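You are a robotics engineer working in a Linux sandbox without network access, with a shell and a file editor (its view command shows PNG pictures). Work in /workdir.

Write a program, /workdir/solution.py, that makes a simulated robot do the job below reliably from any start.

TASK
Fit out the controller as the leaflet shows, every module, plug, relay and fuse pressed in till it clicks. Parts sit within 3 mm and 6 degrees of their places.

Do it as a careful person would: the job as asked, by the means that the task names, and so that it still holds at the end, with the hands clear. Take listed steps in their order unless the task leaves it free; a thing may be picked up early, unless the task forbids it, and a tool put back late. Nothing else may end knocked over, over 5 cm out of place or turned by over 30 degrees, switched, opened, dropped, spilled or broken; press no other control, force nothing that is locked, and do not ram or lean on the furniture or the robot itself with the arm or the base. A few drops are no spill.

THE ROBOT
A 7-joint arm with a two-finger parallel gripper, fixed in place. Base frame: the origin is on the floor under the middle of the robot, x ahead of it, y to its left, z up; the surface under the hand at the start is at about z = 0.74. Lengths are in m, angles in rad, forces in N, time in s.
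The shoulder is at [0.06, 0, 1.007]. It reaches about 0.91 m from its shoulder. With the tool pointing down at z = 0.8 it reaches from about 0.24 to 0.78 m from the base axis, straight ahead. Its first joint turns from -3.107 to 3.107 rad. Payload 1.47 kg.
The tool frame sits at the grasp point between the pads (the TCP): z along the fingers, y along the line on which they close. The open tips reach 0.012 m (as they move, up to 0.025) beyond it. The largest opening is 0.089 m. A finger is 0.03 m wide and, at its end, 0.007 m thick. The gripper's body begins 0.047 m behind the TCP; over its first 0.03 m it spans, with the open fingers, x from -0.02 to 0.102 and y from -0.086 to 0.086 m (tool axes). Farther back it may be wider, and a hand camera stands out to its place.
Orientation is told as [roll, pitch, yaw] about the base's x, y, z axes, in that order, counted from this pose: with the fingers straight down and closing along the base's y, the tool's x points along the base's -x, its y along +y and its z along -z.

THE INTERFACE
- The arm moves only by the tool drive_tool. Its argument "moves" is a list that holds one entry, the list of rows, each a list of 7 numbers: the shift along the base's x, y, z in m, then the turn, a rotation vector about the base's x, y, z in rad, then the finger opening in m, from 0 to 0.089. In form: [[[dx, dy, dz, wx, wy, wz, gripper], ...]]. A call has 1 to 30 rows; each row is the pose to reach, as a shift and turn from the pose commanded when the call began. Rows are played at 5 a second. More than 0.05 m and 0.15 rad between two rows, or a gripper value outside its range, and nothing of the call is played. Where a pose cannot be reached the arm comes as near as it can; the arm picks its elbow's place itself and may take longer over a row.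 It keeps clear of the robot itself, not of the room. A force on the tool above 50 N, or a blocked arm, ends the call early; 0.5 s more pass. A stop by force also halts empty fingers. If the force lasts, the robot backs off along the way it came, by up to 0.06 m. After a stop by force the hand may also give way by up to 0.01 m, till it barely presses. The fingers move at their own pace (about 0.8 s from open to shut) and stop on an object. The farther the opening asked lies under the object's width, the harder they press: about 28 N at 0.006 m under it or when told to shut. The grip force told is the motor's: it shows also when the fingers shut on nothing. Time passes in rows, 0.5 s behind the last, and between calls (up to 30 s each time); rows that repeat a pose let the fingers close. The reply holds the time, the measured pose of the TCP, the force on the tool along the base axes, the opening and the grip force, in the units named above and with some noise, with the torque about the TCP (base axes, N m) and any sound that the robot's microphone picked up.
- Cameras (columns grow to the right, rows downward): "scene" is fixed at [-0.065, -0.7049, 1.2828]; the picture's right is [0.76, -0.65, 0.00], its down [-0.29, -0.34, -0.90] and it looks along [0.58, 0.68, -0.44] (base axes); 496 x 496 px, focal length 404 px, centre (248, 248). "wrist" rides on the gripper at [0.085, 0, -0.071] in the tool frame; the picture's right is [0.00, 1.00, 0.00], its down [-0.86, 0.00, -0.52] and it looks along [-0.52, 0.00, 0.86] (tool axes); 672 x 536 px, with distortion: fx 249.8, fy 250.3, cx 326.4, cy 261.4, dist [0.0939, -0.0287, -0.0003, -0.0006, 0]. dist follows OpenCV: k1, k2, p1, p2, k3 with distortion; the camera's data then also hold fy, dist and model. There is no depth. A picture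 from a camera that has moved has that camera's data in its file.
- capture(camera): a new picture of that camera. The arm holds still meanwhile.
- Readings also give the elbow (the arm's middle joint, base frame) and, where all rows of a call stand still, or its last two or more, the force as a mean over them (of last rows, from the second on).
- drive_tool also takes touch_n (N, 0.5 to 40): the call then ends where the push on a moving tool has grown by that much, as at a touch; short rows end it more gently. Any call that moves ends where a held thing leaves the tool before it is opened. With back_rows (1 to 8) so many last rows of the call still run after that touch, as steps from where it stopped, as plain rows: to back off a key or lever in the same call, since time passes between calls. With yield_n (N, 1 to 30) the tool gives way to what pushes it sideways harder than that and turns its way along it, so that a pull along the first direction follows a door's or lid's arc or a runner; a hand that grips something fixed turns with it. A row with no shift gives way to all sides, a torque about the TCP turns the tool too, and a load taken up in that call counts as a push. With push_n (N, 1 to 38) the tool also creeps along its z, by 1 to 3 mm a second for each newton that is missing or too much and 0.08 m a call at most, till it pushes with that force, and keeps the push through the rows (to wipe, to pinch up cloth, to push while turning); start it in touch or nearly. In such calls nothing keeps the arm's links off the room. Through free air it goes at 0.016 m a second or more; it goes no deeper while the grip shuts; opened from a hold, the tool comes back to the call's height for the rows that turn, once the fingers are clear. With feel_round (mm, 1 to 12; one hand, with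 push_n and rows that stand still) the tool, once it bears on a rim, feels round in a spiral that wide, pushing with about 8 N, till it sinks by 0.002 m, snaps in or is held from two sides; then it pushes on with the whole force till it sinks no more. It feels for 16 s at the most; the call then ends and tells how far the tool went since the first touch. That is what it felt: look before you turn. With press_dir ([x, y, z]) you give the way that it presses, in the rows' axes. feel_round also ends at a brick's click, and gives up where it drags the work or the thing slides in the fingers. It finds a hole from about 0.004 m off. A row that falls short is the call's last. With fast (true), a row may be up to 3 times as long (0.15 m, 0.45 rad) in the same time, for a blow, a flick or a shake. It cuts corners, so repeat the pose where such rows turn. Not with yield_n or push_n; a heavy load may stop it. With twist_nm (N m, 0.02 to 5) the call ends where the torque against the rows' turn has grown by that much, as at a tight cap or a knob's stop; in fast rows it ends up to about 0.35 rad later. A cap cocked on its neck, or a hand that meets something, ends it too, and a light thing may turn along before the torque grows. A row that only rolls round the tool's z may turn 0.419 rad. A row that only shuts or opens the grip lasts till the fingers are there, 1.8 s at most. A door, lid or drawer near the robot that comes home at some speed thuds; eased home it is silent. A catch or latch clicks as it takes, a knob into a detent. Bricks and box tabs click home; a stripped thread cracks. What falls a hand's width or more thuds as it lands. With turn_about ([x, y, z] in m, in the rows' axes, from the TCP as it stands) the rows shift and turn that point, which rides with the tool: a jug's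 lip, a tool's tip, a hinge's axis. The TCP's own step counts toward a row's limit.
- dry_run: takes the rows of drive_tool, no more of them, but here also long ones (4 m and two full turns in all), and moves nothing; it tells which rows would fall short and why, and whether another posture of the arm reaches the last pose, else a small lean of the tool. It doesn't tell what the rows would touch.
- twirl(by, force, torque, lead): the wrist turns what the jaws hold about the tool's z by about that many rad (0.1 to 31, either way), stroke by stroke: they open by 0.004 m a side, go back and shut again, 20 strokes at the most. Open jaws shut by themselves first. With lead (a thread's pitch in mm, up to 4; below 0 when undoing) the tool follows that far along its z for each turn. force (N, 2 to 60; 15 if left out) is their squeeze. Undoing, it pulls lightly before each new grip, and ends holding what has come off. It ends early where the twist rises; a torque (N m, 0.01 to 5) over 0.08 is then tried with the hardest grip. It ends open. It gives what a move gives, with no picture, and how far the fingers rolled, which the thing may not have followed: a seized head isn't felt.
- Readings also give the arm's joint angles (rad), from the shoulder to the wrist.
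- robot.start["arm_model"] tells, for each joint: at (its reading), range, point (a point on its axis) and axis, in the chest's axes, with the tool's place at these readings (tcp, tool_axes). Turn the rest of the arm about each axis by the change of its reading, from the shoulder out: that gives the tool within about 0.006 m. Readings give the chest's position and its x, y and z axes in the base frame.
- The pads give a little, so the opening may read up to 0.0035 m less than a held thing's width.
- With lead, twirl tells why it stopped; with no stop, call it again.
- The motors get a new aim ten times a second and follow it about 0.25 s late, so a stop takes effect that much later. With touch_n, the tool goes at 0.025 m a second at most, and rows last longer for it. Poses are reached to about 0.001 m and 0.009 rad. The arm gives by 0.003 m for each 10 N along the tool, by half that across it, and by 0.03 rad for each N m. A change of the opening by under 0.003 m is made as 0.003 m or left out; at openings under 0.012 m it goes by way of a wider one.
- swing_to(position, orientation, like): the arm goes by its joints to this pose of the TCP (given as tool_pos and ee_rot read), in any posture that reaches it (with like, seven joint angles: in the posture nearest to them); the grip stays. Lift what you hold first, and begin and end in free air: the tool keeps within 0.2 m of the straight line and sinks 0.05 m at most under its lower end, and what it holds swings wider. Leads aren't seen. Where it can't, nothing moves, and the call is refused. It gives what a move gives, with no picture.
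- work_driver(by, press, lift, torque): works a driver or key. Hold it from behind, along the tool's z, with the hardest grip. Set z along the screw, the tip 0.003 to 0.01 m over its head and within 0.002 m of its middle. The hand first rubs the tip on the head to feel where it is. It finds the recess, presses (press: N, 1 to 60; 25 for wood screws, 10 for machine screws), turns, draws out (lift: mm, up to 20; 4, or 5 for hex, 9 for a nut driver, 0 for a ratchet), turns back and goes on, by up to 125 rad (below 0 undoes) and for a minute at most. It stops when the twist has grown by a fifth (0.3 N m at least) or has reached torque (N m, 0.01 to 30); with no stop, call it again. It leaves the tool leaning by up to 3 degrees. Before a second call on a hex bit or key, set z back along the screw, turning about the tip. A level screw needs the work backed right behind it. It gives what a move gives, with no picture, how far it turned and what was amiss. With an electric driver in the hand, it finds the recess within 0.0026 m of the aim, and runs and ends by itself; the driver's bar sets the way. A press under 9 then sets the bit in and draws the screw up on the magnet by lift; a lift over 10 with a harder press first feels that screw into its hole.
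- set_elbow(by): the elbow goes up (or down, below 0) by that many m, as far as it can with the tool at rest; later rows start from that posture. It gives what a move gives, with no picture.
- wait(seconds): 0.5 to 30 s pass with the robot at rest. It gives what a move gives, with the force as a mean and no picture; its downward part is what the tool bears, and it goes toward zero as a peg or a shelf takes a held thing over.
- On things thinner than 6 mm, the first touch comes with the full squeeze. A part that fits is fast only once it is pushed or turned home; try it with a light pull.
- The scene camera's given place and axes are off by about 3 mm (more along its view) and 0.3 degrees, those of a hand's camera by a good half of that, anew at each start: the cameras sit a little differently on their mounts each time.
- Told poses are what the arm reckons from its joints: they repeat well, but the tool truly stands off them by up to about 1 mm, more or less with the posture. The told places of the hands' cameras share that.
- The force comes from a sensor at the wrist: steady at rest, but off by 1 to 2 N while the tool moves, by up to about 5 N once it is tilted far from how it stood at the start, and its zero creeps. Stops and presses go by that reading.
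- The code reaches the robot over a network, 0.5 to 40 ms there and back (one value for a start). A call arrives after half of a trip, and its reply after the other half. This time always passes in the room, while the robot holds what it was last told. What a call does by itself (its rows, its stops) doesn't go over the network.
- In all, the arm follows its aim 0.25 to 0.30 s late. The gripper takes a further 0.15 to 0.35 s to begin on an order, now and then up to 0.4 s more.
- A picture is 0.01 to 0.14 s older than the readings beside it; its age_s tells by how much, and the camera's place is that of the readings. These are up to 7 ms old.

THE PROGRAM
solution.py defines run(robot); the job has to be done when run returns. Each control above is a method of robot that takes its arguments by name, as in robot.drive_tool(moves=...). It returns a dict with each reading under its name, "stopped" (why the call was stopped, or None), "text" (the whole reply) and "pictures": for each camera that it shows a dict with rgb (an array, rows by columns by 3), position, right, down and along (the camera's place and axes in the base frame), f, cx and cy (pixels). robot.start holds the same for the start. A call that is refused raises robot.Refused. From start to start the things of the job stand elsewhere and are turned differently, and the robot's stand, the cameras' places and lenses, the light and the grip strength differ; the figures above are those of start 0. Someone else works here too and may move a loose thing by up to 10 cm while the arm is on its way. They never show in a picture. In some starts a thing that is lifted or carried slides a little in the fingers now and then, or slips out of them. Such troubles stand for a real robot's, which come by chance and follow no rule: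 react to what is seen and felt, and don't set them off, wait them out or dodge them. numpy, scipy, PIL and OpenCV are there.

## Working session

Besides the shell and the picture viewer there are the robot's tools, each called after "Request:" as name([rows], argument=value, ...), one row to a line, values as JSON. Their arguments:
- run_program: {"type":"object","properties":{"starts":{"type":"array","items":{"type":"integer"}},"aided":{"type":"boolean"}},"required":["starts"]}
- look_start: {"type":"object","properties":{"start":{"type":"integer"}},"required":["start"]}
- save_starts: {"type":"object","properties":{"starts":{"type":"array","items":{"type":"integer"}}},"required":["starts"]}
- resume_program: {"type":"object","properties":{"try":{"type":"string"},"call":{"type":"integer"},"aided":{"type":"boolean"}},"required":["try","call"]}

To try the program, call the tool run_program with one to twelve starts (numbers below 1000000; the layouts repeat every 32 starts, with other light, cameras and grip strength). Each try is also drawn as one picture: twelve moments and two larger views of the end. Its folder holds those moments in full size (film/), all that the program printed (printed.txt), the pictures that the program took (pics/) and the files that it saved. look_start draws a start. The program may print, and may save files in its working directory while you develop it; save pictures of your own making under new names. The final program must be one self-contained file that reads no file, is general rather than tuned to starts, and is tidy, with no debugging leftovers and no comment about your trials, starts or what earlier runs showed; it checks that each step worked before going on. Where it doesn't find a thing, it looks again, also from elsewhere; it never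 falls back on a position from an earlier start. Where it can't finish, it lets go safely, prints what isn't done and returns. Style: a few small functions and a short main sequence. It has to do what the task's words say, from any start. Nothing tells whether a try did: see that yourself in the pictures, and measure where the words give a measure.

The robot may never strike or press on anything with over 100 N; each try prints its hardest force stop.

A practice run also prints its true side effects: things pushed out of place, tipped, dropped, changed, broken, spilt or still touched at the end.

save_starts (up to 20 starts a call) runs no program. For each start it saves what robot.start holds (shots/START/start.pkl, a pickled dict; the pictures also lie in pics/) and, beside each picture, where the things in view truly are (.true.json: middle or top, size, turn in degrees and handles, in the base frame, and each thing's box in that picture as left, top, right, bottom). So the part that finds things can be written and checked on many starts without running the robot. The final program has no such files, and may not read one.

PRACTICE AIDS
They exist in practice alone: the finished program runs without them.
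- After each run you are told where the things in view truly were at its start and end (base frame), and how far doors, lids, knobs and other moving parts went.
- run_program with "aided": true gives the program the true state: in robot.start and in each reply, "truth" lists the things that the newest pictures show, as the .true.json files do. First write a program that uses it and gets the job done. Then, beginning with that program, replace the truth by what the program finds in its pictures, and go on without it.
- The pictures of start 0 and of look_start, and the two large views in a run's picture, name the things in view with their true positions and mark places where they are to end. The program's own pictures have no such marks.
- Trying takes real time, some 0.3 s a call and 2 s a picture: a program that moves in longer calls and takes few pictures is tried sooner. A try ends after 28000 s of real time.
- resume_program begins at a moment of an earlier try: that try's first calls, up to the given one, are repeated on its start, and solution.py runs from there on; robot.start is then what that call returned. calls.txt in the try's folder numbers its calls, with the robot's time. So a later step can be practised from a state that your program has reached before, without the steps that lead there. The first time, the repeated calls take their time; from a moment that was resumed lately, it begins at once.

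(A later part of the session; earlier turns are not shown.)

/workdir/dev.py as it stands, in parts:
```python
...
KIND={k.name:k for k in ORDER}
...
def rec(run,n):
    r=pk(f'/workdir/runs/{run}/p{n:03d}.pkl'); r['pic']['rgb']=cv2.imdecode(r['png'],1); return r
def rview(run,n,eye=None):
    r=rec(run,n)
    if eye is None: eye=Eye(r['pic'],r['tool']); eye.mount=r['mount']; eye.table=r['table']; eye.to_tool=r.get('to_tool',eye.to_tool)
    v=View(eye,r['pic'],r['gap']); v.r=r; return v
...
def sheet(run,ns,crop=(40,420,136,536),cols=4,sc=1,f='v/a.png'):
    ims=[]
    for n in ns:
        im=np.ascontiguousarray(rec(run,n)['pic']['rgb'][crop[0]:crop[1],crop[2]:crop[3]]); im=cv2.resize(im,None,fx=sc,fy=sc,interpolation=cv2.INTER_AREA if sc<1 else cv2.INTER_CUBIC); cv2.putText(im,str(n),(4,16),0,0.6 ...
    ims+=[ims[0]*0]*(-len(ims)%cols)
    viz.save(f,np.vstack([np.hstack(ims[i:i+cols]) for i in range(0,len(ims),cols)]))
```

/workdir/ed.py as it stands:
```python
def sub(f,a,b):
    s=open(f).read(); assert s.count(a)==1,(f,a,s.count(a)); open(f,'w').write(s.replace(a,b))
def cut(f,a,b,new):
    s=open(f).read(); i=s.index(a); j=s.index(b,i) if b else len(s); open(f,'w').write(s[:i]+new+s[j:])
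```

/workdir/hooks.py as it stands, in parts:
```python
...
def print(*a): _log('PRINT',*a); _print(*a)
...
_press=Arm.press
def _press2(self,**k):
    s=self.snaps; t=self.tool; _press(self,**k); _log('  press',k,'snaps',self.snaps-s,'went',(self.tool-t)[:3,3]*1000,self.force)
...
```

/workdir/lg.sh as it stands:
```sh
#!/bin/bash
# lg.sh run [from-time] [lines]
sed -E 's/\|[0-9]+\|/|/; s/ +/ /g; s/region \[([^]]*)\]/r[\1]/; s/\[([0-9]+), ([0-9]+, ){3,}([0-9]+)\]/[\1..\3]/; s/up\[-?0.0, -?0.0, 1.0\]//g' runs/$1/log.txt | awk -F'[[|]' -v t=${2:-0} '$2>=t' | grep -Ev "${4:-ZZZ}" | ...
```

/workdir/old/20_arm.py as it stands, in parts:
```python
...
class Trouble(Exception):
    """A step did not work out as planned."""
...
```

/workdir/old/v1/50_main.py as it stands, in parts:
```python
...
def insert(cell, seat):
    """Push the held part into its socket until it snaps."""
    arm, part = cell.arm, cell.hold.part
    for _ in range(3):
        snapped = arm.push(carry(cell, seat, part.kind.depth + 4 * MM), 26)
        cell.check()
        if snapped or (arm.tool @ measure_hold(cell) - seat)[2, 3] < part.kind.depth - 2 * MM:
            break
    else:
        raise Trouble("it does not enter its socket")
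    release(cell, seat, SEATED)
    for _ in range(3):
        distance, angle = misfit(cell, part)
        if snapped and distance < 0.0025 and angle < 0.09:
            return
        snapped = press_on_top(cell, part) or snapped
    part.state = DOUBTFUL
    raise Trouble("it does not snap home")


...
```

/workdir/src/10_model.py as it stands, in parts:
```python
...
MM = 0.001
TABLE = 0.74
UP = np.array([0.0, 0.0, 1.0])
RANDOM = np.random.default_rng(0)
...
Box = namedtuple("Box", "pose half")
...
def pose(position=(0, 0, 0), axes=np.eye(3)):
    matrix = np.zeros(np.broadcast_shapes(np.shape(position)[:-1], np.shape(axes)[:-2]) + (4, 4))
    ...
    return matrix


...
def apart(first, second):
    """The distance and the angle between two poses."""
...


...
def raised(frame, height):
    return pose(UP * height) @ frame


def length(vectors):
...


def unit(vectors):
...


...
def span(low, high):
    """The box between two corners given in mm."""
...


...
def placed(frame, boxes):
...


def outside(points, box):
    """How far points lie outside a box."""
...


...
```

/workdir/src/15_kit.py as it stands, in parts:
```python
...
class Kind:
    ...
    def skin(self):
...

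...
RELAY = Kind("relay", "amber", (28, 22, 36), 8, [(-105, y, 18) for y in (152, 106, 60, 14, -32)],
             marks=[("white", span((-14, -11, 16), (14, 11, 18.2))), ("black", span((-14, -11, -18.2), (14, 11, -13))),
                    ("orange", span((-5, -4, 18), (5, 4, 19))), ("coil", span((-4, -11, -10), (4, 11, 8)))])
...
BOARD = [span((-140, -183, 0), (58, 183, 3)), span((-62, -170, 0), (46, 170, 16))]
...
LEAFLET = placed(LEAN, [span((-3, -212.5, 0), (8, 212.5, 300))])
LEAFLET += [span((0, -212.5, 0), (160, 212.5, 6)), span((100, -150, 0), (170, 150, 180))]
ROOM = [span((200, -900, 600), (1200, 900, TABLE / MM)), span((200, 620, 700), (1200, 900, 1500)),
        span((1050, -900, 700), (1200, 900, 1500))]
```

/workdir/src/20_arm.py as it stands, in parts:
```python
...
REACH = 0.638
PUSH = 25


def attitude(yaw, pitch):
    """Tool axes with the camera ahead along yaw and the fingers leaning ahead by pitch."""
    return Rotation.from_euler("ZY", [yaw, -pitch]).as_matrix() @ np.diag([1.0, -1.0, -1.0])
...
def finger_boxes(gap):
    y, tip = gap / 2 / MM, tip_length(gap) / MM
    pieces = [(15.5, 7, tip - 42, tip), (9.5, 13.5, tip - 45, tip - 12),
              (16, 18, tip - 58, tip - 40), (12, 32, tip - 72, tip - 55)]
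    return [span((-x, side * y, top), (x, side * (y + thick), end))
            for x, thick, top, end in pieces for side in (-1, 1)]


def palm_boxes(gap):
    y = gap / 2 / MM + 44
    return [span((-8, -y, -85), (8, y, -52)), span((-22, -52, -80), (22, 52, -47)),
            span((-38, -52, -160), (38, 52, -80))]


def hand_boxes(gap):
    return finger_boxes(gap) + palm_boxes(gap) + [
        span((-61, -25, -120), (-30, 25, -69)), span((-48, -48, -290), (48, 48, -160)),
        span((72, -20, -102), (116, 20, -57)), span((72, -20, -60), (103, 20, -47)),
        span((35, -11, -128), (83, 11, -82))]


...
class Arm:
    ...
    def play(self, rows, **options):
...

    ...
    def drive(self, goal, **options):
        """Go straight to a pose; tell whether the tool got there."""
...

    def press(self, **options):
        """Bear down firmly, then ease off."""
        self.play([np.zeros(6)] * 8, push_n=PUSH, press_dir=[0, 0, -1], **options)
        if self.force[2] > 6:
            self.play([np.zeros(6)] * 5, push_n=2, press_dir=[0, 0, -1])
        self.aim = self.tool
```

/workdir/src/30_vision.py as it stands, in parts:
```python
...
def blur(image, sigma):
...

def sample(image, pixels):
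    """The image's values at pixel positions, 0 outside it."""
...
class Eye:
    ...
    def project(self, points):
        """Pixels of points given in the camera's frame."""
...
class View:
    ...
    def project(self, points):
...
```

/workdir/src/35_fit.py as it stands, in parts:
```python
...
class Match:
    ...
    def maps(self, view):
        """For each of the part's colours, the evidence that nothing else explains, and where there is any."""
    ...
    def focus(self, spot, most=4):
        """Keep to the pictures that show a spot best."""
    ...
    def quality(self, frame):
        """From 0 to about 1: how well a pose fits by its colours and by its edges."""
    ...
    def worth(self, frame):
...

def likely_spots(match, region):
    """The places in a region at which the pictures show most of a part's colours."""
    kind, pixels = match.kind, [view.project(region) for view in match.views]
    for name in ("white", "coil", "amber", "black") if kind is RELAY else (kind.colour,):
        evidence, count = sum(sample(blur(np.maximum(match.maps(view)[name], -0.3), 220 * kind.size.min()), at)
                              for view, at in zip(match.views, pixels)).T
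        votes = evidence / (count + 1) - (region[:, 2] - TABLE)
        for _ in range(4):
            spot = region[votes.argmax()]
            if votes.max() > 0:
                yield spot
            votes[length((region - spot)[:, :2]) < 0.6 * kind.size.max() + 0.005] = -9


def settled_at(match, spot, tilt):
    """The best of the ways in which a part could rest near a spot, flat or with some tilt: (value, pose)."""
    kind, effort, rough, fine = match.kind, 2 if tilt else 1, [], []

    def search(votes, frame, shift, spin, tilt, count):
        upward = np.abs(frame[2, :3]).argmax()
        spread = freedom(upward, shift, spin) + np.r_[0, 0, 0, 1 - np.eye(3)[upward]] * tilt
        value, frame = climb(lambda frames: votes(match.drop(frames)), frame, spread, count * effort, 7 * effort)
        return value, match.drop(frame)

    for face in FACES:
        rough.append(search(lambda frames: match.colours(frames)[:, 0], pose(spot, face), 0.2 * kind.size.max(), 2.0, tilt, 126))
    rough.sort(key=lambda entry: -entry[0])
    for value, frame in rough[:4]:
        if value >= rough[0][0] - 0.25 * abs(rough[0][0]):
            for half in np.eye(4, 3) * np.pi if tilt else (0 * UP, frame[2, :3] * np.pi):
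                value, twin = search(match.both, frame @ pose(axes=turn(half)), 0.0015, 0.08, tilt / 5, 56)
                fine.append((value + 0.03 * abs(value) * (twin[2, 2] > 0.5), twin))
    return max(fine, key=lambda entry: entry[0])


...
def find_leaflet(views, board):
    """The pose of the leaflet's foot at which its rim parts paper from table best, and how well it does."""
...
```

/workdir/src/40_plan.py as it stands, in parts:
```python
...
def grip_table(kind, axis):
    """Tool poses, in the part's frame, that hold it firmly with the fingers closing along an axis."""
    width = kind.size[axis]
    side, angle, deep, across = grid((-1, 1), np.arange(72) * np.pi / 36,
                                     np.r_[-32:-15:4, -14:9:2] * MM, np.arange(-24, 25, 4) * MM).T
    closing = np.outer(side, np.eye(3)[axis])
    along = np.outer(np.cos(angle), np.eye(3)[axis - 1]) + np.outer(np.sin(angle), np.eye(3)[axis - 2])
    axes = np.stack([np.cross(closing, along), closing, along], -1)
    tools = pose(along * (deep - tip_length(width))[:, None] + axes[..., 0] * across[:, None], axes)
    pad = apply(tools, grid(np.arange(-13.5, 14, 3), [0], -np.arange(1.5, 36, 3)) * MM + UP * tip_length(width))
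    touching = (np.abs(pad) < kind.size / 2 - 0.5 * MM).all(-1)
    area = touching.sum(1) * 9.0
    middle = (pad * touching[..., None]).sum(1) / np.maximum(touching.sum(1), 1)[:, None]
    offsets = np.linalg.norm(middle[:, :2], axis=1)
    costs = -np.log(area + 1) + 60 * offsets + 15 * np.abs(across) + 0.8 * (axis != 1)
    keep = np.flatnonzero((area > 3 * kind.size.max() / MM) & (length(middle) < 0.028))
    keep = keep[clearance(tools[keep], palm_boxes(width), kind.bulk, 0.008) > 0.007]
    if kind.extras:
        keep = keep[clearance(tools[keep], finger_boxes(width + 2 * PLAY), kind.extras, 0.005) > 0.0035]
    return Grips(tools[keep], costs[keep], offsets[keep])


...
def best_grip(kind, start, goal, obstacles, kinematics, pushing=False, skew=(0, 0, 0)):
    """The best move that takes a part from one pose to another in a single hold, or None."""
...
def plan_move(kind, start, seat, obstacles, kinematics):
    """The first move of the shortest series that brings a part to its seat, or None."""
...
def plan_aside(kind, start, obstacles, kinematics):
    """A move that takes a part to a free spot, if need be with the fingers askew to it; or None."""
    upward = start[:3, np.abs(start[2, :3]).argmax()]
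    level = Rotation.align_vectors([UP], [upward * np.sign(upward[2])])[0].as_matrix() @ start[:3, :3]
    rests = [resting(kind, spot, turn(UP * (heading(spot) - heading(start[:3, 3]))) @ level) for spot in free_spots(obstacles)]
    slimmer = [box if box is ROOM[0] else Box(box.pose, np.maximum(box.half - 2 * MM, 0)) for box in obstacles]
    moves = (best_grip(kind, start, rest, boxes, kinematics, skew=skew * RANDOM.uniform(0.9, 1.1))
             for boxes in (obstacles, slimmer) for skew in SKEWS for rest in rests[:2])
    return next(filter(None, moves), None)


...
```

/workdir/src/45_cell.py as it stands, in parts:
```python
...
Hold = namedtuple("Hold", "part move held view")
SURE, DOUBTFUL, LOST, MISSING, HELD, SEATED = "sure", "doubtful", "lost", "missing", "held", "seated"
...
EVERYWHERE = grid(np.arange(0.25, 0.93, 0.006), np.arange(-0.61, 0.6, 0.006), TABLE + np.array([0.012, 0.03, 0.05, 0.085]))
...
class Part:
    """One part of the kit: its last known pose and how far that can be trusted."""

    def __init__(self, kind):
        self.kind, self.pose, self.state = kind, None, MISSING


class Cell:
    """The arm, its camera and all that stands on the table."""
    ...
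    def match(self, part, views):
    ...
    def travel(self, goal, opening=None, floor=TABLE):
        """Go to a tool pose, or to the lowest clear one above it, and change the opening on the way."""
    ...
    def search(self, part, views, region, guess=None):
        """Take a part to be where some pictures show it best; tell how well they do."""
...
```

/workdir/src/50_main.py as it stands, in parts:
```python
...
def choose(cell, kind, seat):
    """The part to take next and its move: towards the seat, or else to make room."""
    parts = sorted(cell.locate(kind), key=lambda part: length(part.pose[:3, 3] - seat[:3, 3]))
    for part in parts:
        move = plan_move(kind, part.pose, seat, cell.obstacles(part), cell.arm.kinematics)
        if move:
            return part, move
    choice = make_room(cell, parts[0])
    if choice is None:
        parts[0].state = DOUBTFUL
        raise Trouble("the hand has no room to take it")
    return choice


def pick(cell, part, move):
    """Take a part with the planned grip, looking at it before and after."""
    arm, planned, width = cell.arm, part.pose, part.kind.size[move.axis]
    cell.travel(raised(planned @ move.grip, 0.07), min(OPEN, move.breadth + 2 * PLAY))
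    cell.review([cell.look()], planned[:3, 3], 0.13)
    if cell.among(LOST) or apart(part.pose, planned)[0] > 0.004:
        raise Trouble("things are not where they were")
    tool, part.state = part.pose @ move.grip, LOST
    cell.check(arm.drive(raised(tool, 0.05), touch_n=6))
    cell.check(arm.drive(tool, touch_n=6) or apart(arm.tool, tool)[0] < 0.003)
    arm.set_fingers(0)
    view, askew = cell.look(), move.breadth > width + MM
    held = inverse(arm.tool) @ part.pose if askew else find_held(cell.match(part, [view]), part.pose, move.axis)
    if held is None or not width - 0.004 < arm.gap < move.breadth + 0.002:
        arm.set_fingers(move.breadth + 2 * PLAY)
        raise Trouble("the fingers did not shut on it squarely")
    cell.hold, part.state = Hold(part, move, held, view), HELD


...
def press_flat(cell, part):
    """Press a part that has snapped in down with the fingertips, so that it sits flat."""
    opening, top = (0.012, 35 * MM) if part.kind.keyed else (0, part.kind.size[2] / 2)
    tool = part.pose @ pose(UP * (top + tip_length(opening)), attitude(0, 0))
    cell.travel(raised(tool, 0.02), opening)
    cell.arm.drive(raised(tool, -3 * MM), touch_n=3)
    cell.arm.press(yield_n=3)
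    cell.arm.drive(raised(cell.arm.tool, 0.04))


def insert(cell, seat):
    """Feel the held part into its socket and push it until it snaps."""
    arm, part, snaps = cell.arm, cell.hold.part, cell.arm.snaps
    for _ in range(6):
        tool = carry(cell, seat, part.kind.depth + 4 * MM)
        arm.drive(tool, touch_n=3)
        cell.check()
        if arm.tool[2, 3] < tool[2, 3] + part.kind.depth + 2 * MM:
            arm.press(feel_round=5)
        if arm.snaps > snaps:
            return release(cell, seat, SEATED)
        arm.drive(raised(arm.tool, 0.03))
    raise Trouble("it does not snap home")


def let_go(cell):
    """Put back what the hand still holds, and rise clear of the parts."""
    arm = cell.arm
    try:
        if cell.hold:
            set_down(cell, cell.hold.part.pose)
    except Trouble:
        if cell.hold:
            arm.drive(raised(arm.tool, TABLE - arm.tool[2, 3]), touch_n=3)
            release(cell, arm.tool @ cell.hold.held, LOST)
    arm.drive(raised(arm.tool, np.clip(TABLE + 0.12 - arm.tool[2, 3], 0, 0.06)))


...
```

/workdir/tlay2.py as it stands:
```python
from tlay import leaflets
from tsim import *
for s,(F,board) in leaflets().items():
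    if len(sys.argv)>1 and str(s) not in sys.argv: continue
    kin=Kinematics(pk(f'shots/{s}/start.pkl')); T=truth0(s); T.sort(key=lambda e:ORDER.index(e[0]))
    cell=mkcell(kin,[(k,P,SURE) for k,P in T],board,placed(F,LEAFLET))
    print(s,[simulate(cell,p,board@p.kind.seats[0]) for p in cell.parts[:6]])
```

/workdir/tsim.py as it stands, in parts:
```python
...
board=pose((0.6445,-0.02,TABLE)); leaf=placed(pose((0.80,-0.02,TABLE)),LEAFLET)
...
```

```bash
cd /workdir && ./lg.sh 019_start36 50 200 'refine|slide|held|gripped|press|fell' | grep -E "relay|SURVEY" | head -12; python3 -c "
from dev import *
sheet('019_start36',[86,87,88],crop=(0,480,0,672),cols=3,sc=0.75)
for n in (86,87,88): print(rview('019_start36',n).project(np.array([[0.434,-0.106,0.758]])))"
```

```text
[55|p18] find relay [9..18] r[0.589, -0.007, 0.339] 0.7 [ 445.7 -163.7 758. ] yaw-171  ERR[-0.3 -0.7 0. ] dyaw179 tilt0
[55|p18] find relay [9..18] r[0.589, -0.007, 0.339] 0.66 [403.3 391.4 758. ] yaw13  ERR[-0.7 -0.6 0. ] dyaw0 tilt0
[55|p18] find relay [9..18] r[0.589, -0.007, 0.339] 0.67 [423.5 152.9 758. ] yaw-5  ERR[ 14.5 -168.1 0. ] dyaw-50 tilt0
[55|p18] find relay [9..18] r[0.589, -0.007, 0.339] 0.55 [ 598.1 -231.7 758. ] yaw158  ERR[-0.9 -0.7 0. ] dyaw-180 tilt0
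[55|p18] find relay [9..18] r[0.589, -0.007, 0.339] 0.25 [ 931.4 -172.7 755.9] yaw81 up[0.12, -0.97, 0.22] ERR[332.4 58.3 -2.1] dyaw103 tilt0
[55|p18] EXAMINE relay lost
[96|p21] find relay [19, 20, 21] r[0.821, -0.172, 0.126] 0.24 [ 685.9 -171.3 779.9] yaw0 up[-1.0, -0.0, -0.0] ERR[86.9 59.7 21.9] dyaw22 tilt0
[165|p30] SURVEY
[192|p40] find relay [31..40] r[0.589, -0.007, 0.339] 0.6 [409. 320. 758.] yaw45  ERR[-0. -1. 0.] dyaw-0 tilt0
[749|p80] MOVE relay seat from [423.5 152.6 758.2] yaw-7  axis 1 lean 5 twist 0.6 tip [ 0.3 0. -4. ]
[788|p83] MOVE relay seat from [ 445.6 -163.8 758.2] yaw10  axis 1 lean 5 twist -0.6 tip [ 0.3 0. -4. ]
[800|p85] PRINT relay: the fingers did not shut on it squarely
[[317.83 244.27]]
[[283.64 215.64]]
[[277.24 177.49]]
```

View /workdir/v/a.png

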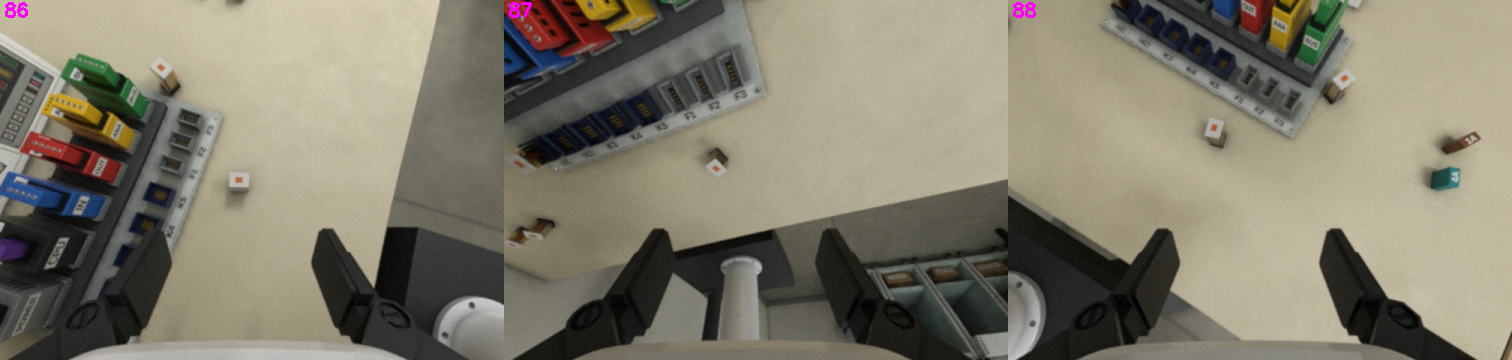

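```bash
cd /workdir && export OMP_NUM_THREADS=1 OPENBLAS_NUM_THREADS=1; cat > trel.py <<'E'
from dev import *
def setup(run,ns,nxt,skip=None):
    v0=rview(run,ns[0]); views=[v0]+[rview(run,n,v0.eye) for n in ns[1:]]
    r=rec(run,nxt); cell=Cell.__new__(Cell); cell.parts=[]; cell.board=r['board']; cell.board_boxes=placed(cell.board,BOARD); cell.leaflet_boxes=[Box(*b) for b in r['leaflet']]
    for name,P,s in r['parts']:
        p=Part(KIND[name]); p.pose=P; p.state={x:x for x in (SURE,DOUBTFUL,LOST,MISSING,HELD,SEATED)}[s]; cell.parts.append(p)
    return cell,views
if __name__=='__main__':
  for run,ns,nxt,true,region in (('019_start36',[86,87,88],88,(0.434,-0.106,0.758),(0.446,-0.164)),('019_start36',list(range(9,19)),19,(0.409,0.321,0.758),None)):
    cell,views=setup(run,ns,nxt); part=[p for p in cell.parts if p.kind is RELAY and p.state in (LOST,MISSING)][0]
    m=cell.match(part,views); R=EVERYWHERE if region is None else EVERYWHERE[length(EVERYWHERE[:,:2]-region)<0.26]
    pixels=[v.project(R) for v in views]; near=length((R-true)[:,:2])<0.015
    for name in ('white','coil','amber','black','orange'):
        if name not in m.maps(views[0]): continue
        ev,c=sum(sample(blur(np.maximum(m.maps(v)[name],-0.3),220*RELAY.size.min()),at) for v,at in zip(views,pixels)).T
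        votes=ev/(c+1)-(R[:,2]-TABLE); print(name,votes[near].max().round(2),votes.max().round(2),R[votes.argmax()])
    print([ (s*1000).round().tolist() for s in likely_spots(m,R)])
    m.focus(np.array(true)); F=settled_at(m,np.array(true),0)[1]; print(m.worth(F),m.quality(F),F[:3,3])
print(Counter(RELAY.skin[2]) if 0 else {c:int((RELAY.skin[2]==c).sum()) for c in set(RELAY.skin[2])})
E
python3 trel.py
```

```text
white 0.28 0.28 [ 0.57 -0.12  0.75]
coil -0.05 -0.01 [ 0.68 -0.08  0.75]
amber -0.02 0.23 [ 0.54 -0.05  0.75]
black -0.12 0.29 [ 0.59 -0.15  0.75]
orange -0.09 -0.01 [ 0.65 -0.    0.75]
[[568.0, -118.0, 752.0], [568.0, -76.0, 752.0], [508.0, -190.0, 752.0], [568.0, -160.0, 752.0], [538.0, -52.0, 752.0], [544.0, -4.0, 752.0], [538.0, 44.0, 752.0], [538.0, -178.0, 752.0], [592.0, -148.0, 752.0], [592.0, -178.0, 752.0], [592.0, 38.0, 752.0], [592.0, 8.0, 752.0]]
0.5532323174306174 [0.42 0.73] [ 0.43 -0.11  0.76]
white 0.32 0.47 [ 0.92 -0.17  0.75]
coil -0.02 0.12 [0.93 0.01 0.79]
amber 0.06 0.23 [0.54 0.09 0.75]
black -0.1 0.31 [ 0.6  -0.18  0.75]
orange -0.07 0.11 [0.93 0.01 0.79]
[[922.0, -172.0, 752.0], [898.0, -184.0, 790.0], [868.0, -184.0, 825.0], [568.0, -124.0, 752.0], [928.0, 14.0, 790.0], [892.0, 44.0, 825.0], [850.0, 152.0, 790.0], [538.0, 86.0, 752.0], [538.0, 38.0, 752.0], [538.0, 128.0, 752.0], [538.0, -52.0, 752.0], [604.0, -184.0, 752.0], [604.0, 146.0, 752.0], [592.0, -106.0, 752.0], [550.0, -148.0, 752.0]]
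0.583562872222898 [0.45 0.76] [0.41 0.32 0.76]
{'orange': 4, 'black': 44, 'coil': 12, 'amber': 108, 'white': 20}
```

```bash
cd /workdir && export OMP_NUM_THREADS=1 OPENBLAS_NUM_THREADS=1; python3 - <<'E'
from ed import *
f='src/35_fit.py'
cut(f,'def likely_spots','def settled_at','''def likely_spots(match, region):
    """The places in a region at which the pictures show most of a part's colours, off the board and on it."""
    kind, pixels = match.kind, [view.project(region) for view in match.views]
    on_board = outside(region * (1, 1, 0) + UP * TABLE, match.board[0]) < 0.02
    for name in ("white", "coil", "amber", "black") if kind is RELAY else (kind.colour,):
        evidence, count = sum(sample(blur(np.maximum(match.maps(view)[name], -0.3), 220 * kind.size.min()), at)
                              for view, at in zip(match.views, pixels)).T
        votes = evidence / (count + 1) - (region[:, 2] - TABLE)
        for zone in (~on_board, on_board) * 3:
            best = np.argmax(votes * zone)
            if votes[best] * zone[best] > 0:
                yield region[best]
                votes[length((region - region[best])[:, :2]) < 0.6 * kind.size.max() + 0.005] = -9


''')
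f='src/15_kit.py'
sub(f,'span((0, -212.5, 0), (160, 212.5, 6))','span((0, -212.5, 0), (220, 212.5, 6))')
f='src/20_arm.py'
sub(f,'''              (16, 18, tip - 58, tip - 40), (12, 32, tip - 72, tip - 55)]''','''              (16, 18, tip - 58, tip - 40), (12, 32, tip - 72, tip - 53), (9, 53.5 - y / 4, -85, tip - 59 - y / 4)]''')
sub(f,'''def palm_boxes(gap):
    y = gap / 2 / MM + 44
    return [span((-8, -y, -85), (8, y, -52)), span((-22, -52, -80), (22, 52, -47)),
            span((-38, -52, -160), (38, 52, -80))]


def hand_boxes(gap):
    return finger_boxes(gap) + palm_boxes(gap) + [
        span((-61, -25, -120), (-30, 25, -69)), span((-48, -48, -290), (48, 48, -160)),
        span((72, -20, -102), (116, 20, -57)), span((72, -20, -60), (103, 20, -47)),
        span((35, -11, -128), (83, 11, -82))]
''','''def hand_boxes(gap):
    return finger_boxes(gap) + PALM + WRIST
''')
sub(f,'''PUSH = 25
''','''PUSH = 25
PALM = [span((-22, -52, -80), (22, 52, -47)), span((-38, -52, -160), (38, 52, -80))]
WRIST = [span((-61, -25, -120), (-30, 25, -69)), span((-48, -48, -290), (48, 48, -160)), span((72, -20, -102), (116, 20, -57)),
         span((72, -20, -60), (103, 20, -47)), span((35, -11, -128), (83, 11, -82))]
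''')
cut(f,'    def press(self',None,'''    def press(self, slant=0.0, **options):
        """Bear down firmly, then ease off; a slant towards the base offsets the way in which the arm gives."""
        way = (-UP - slant * unit(self.tool[:3, 3] * (1, 1, 0))).tolist()
        self.play([np.zeros(6)] * 8, push_n=PUSH, press_dir=way, **options)
        if self.force[2] > 6:
            self.play([np.zeros(6)] * 5, push_n=2, press_dir=way)
        self.aim = self.tool


''')
sub('src/30_vision.py','finger_boxes(gap) + palm_boxes(gap)','finger_boxes(gap) + PALM')
f='src/40_plan.py'
sub(f,'palm_boxes(width)','PALM')
sub(f,'''    slimmer = [box if box is ROOM[0] else Box(box.pose, np.maximum(box.half - 2 * MM, 0)) for box in obstacles]
    moves = (best_grip(kind, start, rest, boxes, kinematics, skew=skew * RANDOM.uniform(0.9, 1.1))
             for boxes in (obstacles, slimmer) for skew in SKEWS for rest in rests[:2])
''','''    sizes = [[Box(box.pose, np.maximum(box.half + margin * (box is not ROOM[0]), 0)) for box in obstacles]
             for margin in (4 * MM, 0, -2 * MM)]
    moves = (best_grip(kind, start, rest, boxes, kinematics, skew=skew * RANDOM.uniform(0.9, 1.1))
             for boxes in sizes for skew in SKEWS for rest in rests[:2])
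''')
f='src/45_cell.py'
sub(f,'''    """One part of the kit: its last known pose and how far that can be trusted."""''','''    """One part of the kit: its last known pose, how far that can be trusted, and the grabs that have missed it."""''')
sub(f,'self.kind, self.pose, self.state = kind, None, MISSING','self.kind, self.pose, self.state, self.misses = kind, None, MISSING, 0')
f='src/50_main.py'
sub(f,'''        move = plan_move(kind, part.pose, seat, cell.obstacles(part), cell.arm.kinematics)''','''        move = part.misses < 2 and plan_move(kind, part.pose, seat, cell.obstacles(part), cell.arm.kinematics)''')
sub(f,'''    tool, part.state = part.pose @ move.grip, LOST
''','''    tool, part.state, part.misses = part.pose @ move.grip, LOST, part.misses + 1
''')
sub(f,'apart(arm.tool, tool)[0] < 0.003','apart(arm.tool, tool)[0] < 0.008')
sub(f,'cell.hold, part.state = Hold(part, move, held, view), HELD','cell.hold, part.state, part.misses = Hold(part, move, held, view), HELD, 0')
cut(f,'''    cell.travel(raised(tool, 0.02), opening)''','def insert','''    for _ in range(3):
        cell.travel(raised(tool, 0.02), opening)
        arm.drive(raised(tool, -3 * MM), touch_n=3)
        arm.press(slant=0.42)
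        excess = arm.tool[2, 3] - tool[2, 3]
        arm.drive(raised(arm.tool, 0.04))
        if -2 * MM < excess < 3 * MM:
            return
    part.state = DOUBTFUL
    raise Trouble("it does not sit flat")


''')
sub(f,'''    opening, top = (0.012, 35 * MM) if''','''    arm = cell.arm
    opening, top = (0.012, 35 * MM) if''')
E
cat > tsurv.py <<'E'
from trel import *
from multiprocessing import Pool
def one(run):
    cell,views=setup(run,list(range(9,19)),18); t=time.time(); out=[]
    w,F=find_leaflet(views,cell.board); cell.leaflet_boxes=placed(F,LEAFLET)
    for part in cell.parts:
        w=cell.search(part,views,EVERYWHERE); out.append(f'{w:.2f}'[1:]+('' if part.pose is None or part.pose[2,2]>0.999 else '!'))
        if w>0.5: part.state=SURE
    print(run[4:],' '.join(out),f'{time.time()-t:.0f}s',flush=True)
if __name__=='__main__':
  with Pool(2) as p: p.map(one,sys.argv[1:] or [os.path.basename(d) for d in sorted(glob.glob('runs/019*'))]+['018_start32','018_start37','018_start39','018_start40','015_start6','015_start9'],1)
E
python3 tsurv.py; python3 tlay2.py 4; sed -i 's/^def _press2(self,\*\*k):/def _press2(self,**k):/' hooks.py
```

```text
{'white': 20, 'black': 44, 'coil': 12, 'orange': 4, 'amber': 108}
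start33 .60 .83 .73 .78 .81 .81 .71 .58 .74 .84 .84 .70 .62 .67 .69 .70 .72 .58 .55 .69 12s
start34 .65 .67 .63 .78 .76 .72 .73 .51 .72 .81 .84 .70 .66 .68 .67 .68 .63 .53 .32 .56 20s
start35 .59 .62 .72 .71 .73 .68 .71 .50 .69 .73 .79 .59 .63 .61 .63 .62 .60 .50 .37 .59 18s
start36 .37 .67 .64 .71 .75 .74 .74 .50 .67 .80 .81 .63 .70 .66 .67 .58 .55 .55 .46 .57 26s
start43 .67 .68 .77 .71 .78 .77 .79 .55 .76 .86 .81 .71 .66 .63 .70 .70 .65 .51 .57 .67 12s
start44 .70 .66 .75 .74 .81 .78 .68 .56 .78 .88 .82 .73 .70 .61 .67 .68 .69 .51 .55 .63 11s
start42 .70 .67 .75 .70 .74 .77 .65 .53 .87 .85 .90 .74 .69 .64 .70 .23! .20! .60 .40 .62 48s
start45 .66 .76 .71 .77 .77 .68 .76 .64! .72 .75 .80 .68 .62 .60 .67 .70 .68 .46 .39 .62 20s
start32 .65 .66 .66 .74 .78 .75 .73 .54 .75 .87 .83 .75 .63 .71 .66 .66 .68 .55 .49 .58 17s
start37 .73 .59 .75 .75 .80 .76 .68 .57 .85 .90 .88 .76 .80 .71 .66 .76 .71 .61 .53 .66 14s
start40 .69 .71 .65 .72 .75 .77 .78 .55 .77 .84 .86 .75 .67 .68 .66 .70 .69 .57 .43 .56 34s
start39 .71 .72 .63 .74 .78 .78 .81 .51 .72 .82 .87 .75 .66 .70 .69 .22! .26! .66 .54 .63 51s
start6 .63 .63 .69 .74 .78 .79 .76 .56 .83 .84 .84 .75 .70 .71 .66 .68 .68 .51 .49 .68 12s
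start9 .68 .67 .74 .77 .76 .80 .70 .56 .71 .80 .81 .68 .62 .64 .67 .66 .65 .60 .55 .60 12s
4 [('ok', 'rs'), ('ok', 's'), ('ok', 's'), ('ok', 's'), ('ok', 's'), ('ok', 's')]
```

```bash
cd /workdir && ls && wc -l src/* && cat build.sh && cat src/10_model.py src/15_kit.py
```

```text
__pycache__
ba.py
build.sh
cam4.npy
col.py
col2.py
crop.py
dev.py
dims.py
dims2.py
dims3.py
dims4.py
ed.py
exp1.py
exp2.py
exp3.py
exp4.py
exp5.py
exp6.py
exp7.py
exp8.py
exp9.py
hooks.py
lg.sh
lib0.py
lib1.py
mem.log
old
pics
runs
shots
solution.py
src
start0
t1.py
t2.py
tcal.py
tdrop.py
teval.py
tfalse.py
tfind.py
tgrip.py
thue.py
tins.py
tlay.py
tlay2.py
tleaf.py
tmem.py
tpf.py
tplan.py
trel.py
tsim.py
tsim2.py
tsim3.py
tsl.py
tslide.py
tslide2.py
tslide3.py
tsurv.py
ttr.py
ttrack.py
v
viz.py
zoom.py
zoom2.py
  152 src/10_model.py
   80 src/15_kit.py
  152 src/20_arm.py
  155 src/30_vision.py
  324 src/35_fit.py
  167 src/40_plan.py
  177 src/45_cell.py
  152 src/50_main.py
 1359 total
#!/bin/bash
cd /workdir; cat src/[1-5]*.py > solution.py
for f in "$@"; do cat $f >> solution.py; done
python3 -c "exec(compile(open('/workdir/solution.py').read(),'s','exec'))" && rm -f log.txt && wc -l solution.py
"""Fit out the controller: modules, supply plug and key, terminal plugs, relays and fuses.

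The wrist camera finds the board, the leaflet and the loose parts. Each part is then picked,
measured in the hand and pushed home until it snaps. A part that has been moved or has slipped
is looked for again, and is set down in a better way first if it cannot go in as it lies.
"""
import itertools
from collections import namedtuple
from functools import cached_property

import cv2
import numpy as np
from scipy import ndimage
from scipy.optimize import least_squares
from scipy.spatial.transform import Rotation

MM = 0.001
TABLE = 0.74
UP = np.array([0.0, 0.0, 1.0])
RANDOM = np.random.default_rng(0)


class Trouble(Exception):
    """A step did not work out as planned."""


# ---------------------------------------------------------------- geometry
# A pose is a 4 x 4 matrix. Most of these functions also take stacks of poses.

Box = namedtuple("Box", "pose half")
inverse = np.linalg.inv


def pose(position=(0, 0, 0), axes=np.eye(3)):
    matrix = np.zeros(np.broadcast_shapes(np.shape(position)[:-1], np.shape(axes)[:-2]) + (4, 4))
    matrix[..., :3, :3], matrix[..., :3, 3], matrix[..., 3, 3] = axes, position, 1
    return matrix


def turn(vector):
    return Rotation.from_rotvec(vector).as_matrix()


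def turn_between(start, end):
    return Rotation.from_matrix(end[..., :3, :3] @ start[:3, :3].T).as_rotvec()


def apart(first, second):
    """The distance and the angle between two poses."""
    return length(first[:3, 3] - second[:3, 3]), length(turn_between(first, second))


def apply(frame, points):
    return np.swapaxes(frame[..., :3, :3] @ np.swapaxes(points, -1, -2) + frame[..., :3, 3:], -1, -2)


def raised(frame, height):
    return pose(UP * height) @ frame


def length(vectors):
    return np.sqrt(np.einsum("...i,...i", vectors, vectors))


def unit(vectors):
    return vectors / (length(vectors)[..., None] + 1e-12)


def heading(vectors):
    return np.arctan2(vectors[..., 1], vectors[..., 0])


def wrapped(angle):
    return (angle + np.pi) % (2 * np.pi) - np.pi


def grid(*ticks):
    return np.stack(np.meshgrid(*ticks, indexing="ij"), -1).reshape(-1, len(ticks))


def span(low, high):
    """The box between two corners given in mm."""
    low, high = np.array(low) * MM, np.array(high) * MM
    return Box(pose((low + high) / 2), np.abs(high - low) / 2)


def collar(x, y, long, wide, foot, top):
    """The four walls of a socket for a part of that length and width, all in mm."""
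    a, b, wall = long / 2 + 0.4, wide / 2 + 0.4, 2.9
    return [box for s in (-1, 1) for box in (
        span((x + s * a, y - b - wall, foot), (x + s * (a + wall), y + b + wall, top)),
        span((x - a - wall, y + s * b, foot), (x + a + wall, y + s * (b + wall), top)))]


def placed(frame, boxes):
    return [Box(frame @ box.pose, box.half) for box in boxes]


def outside(points, box):
    """How far points lie outside a box."""
    local = (points - box.pose[:3, 3]) @ box.pose[:3, :3]
    return length(np.maximum(np.abs(local) - box.half, 0))


def separation(poses, halves, box):
    """The widest gap between each of some boxes and another, over the separating axes."""
    local = inverse(box.pose) @ poses
    own = np.swapaxes(local[:, :3, :3], 1, 2)
    other = np.broadcast_to(np.eye(3), own.shape)
    crossed = np.cross(own[:, :, None], other[:, None]).reshape(-1, 9, 3)
    axes = np.concatenate([own, other, unit(crossed)], 1)
    extent = np.abs(axes) @ box.half + (np.abs(axes @ local[:, :3, :3]) * halves[:, None]).sum(-1)
    return (np.abs(axes @ local[:, :3, 3:])[..., 0] - extent).max(1)


def clearance(frames, riding, fixed, limit=0.02):
    """For each frame, how far the boxes that ride on it stay from the fixed ones, up to a limit."""
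    if not len(frames):
        return np.zeros(0)
    poses = frames[:, None] @ np.array([box.pose for box in riding])
    halves = np.array([box.half for box in riding])
    centres, radii = poses[..., :3, 3], length(halves)
    middle = centres.mean((0, 1))
    extent = (length(centres - middle) + radii).max()
    least = np.full(len(frames), limit)
    for box in fixed:
        if outside(middle, box) < extent + limit:
            at, which = np.nonzero((outside(centres, box) - radii < least[:, None]) & (least[:, None] > 0))
            if len(at):
                np.minimum.at(least, at, separation(poses[at, which], halves[which], box))
    return least


def first_hits(eye, points, boxes):
    """For each point, the share of the way from the eye to it that is free of boxes."""
    shares = np.ones(len(points))
    centres = np.array([box.pose[:3, 3] for box in boxes]).reshape(-1, 3) - eye
    cones = length(centres) ** 2 - np.array([box.half @ box.half for box in boxes])
    within = centres @ unit(points - eye).T > np.where(cones > 0, np.sqrt(np.abs(cones)), -np.inf)[:, None]
    for k in np.flatnonzero(within.any(1)):
        axes, half, near = boxes[k].pose[:3, :3].T, boxes[k].half[:, None], np.flatnonzero(within[k])
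        origin, way = -axes @ centres[k, :, None], axes @ (points[near] - eye).T + 1e-12
        a, b = (-half - origin) / way, (half - origin) / way
        enter, leave = np.minimum(a, b).max(0), np.maximum(a, b).min(0)
        shares[near] = np.minimum(shares[near], np.where((enter < leave) & (leave > 0), enter, 1))
    return shares


def hidden(eye, points, boxes):
    return first_hits(eye, points, boxes) < 1


# ---------------------------------------------------------------- the kit and the leaflet's steps
# A part's frame is at its middle, x towards the board's rear and z up. The board's frame is on the
# table under the middle of the module row. Measures are given in mm; a seat is where a foot goes.

class Kind:
    """One sort of part: its body, what stands out from it and the marks on its faces."""

    def __init__(self, name, colour, size, depth, seats, extras=(), marks=()):
        self.name, self.colour, self.size, self.depth = name, colour, np.array(size) * MM, depth * MM
        self.seats = [pose(np.array(seat) * MM + UP * self.size[2] / 2) for seat in seats]
        self.body, self.extras, self.marks = Box(pose(), self.size / 2), list(extras), list(marks)
        self.bulk = [self.body] + self.extras
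        self.keyed = bool(extras)

    @cached_property
    def grips(self):
        return [grip_table(self, axis) for axis in range(3)]

    @cached_property
    def skin(self):
        return skin_points(self)

    @cached_property
    def hull(self):
        return np.vstack([hull_points(box) for box in self.bulk])

    @cached_property
    def outline(self):
        return edge_points(self)


def module(name, colour, width, y, socket):
    side = width / 2
    walls = collar(-16, 0, *socket, 28, 35)
    marks = [("white", span((13, 2.5 - side, 28), (27, side - 2.5, 28.5))),
             (None, span((-40.5, 2.5 - side, 3), (-40, side - 2.5, 17))),
             (colour, span((-19.3 - socket[0] / 2, -3.3 - socket[1] / 2, 28),
                            (-12.7 + socket[0] / 2, 3.3 + socket[1] / 2, 35)))]
    marks += [(colour, span((x - 1, -side - 0.1, 3), (x + 1, side + 0.1, 19))) for x in range(-28, 29, 7)]
    return Kind(name, colour, (80, width, 56), 10, [(0, y, 16)], walls + [span((40, -4, -28), (43, 4, -4))], marks)


def plug(name, colour, long, y):
    poles = np.linspace(4 - long / 2, long / 2 - 4, round(long / 7)) * 0.92
    marks = [(colour, span((x - 2, -2, 13), (x + 2, 2, 13.2))) for x in poles]
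    marks += [(colour, span((x - 2, -8.1, 2), (x + 2, 8.1, 7))) for x in poles]
    return Kind(name, colour, (long, 16, 26), 7, [(-16, y, 72)], marks=marks)


def fuse(name, colour, y):
    return Kind(name, colour, (28, 14, 28), 8, [(-105, y, 18)], marks=[("print", span((-8, -4, 14), (8, 4, 14.2)))])


KEY = Kind("memory key", "purple", (22, 14, 26), 7, [(-16, 68, 72)],
           marks=[("purple", span((x - 0.6, -7.7, -3), (x + 0.6, 7.7, 13.5))) for x in (-6, 0, 6)])
RELAY = Kind("relay", "amber", (28, 22, 36), 8, [(-105, y, 18) for y in (152, 106, 60, 14, -32)],
             marks=[("white", span((-14, -11, 16), (14, 11, 18.2))), ("black", span((-14, -11, -18.2), (14, 11, -13))),
                    ("orange", span((-5, -4, 18), (5, 4, 19))), ("coil", span((-4, -11, -10), (4, 11, 8)))])
MODULES = [module("power module", "grey", 48, 136, (28, 16)), module("processor module", "black", 40, 68, (22, 14)),
           module("input module", "blue", 28, 10, (36, 16)), module("output module", "red", 28, -42, (36, 16)),
           module("analogue module", "yellow", 28, -94, (36, 16)), module("bus module", "green", 28, -146, (36, 16))]
PLUGS = [plug("supply plug", "orange", 28, 136), KEY, plug("blue plug", "blue", 36, 10), plug("red plug", "red", 36, -42),
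         plug("yellow plug", "yellow", 36, -94), plug("green plug", "green", 36, -146)]
FUSES = [fuse("1 A fuse", "brown", -80), fuse("2 A fuse", "pink", -119), fuse("4 A fuse", "teal", -158)]
ORDER = MODULES + PLUGS + [RELAY] + FUSES

SOCKETS = [(seat[:3, 3] / MM - UP * kind.size[2] / MM / 2, kind.size / MM)
           for kind in MODULES + [RELAY] + FUSES for seat in kind.seats]
BOARD = [span((-140, -183, 0), (58, 183, 3)), span((-62, -170, 0), (46, 170, 16))]
BOARD += [wall for (x, y, _), size in SOCKETS for wall in collar(x, y, *size[:2], 3, 26)]
BOARD += [span((x - 14, y - size[1] / 2, 3), (x + 14, y + size[1] / 2, z - 0.2)) for (x, y, z), size in SOCKETS[6:]]
CONTACTS = [(foot + np.outer(np.arange(count) * 4 - 2 * count + 1, (1, 0, 0))) * MM
            for foot, size in SOCKETS for count in [13 if size[0] > 50 else 4]]
LEAN = pose(axes=turn((0, np.pi / 6, 0)))
LEAFLET = placed(LEAN, [span((-3, -212.5, 0), (8, 212.5, 300))])
LEAFLET += [span((0, -212.5, 0), (220, 212.5, 6)), span((100, -150, 0), (170, 150, 180))]
ROOM = [span((200, -900, 600), (1200, 900, TABLE / MM)), span((200, 620, 700), (1200, 900, 1500)),
        span((1050, -900, 700), (1200, 900, 1500))]
```

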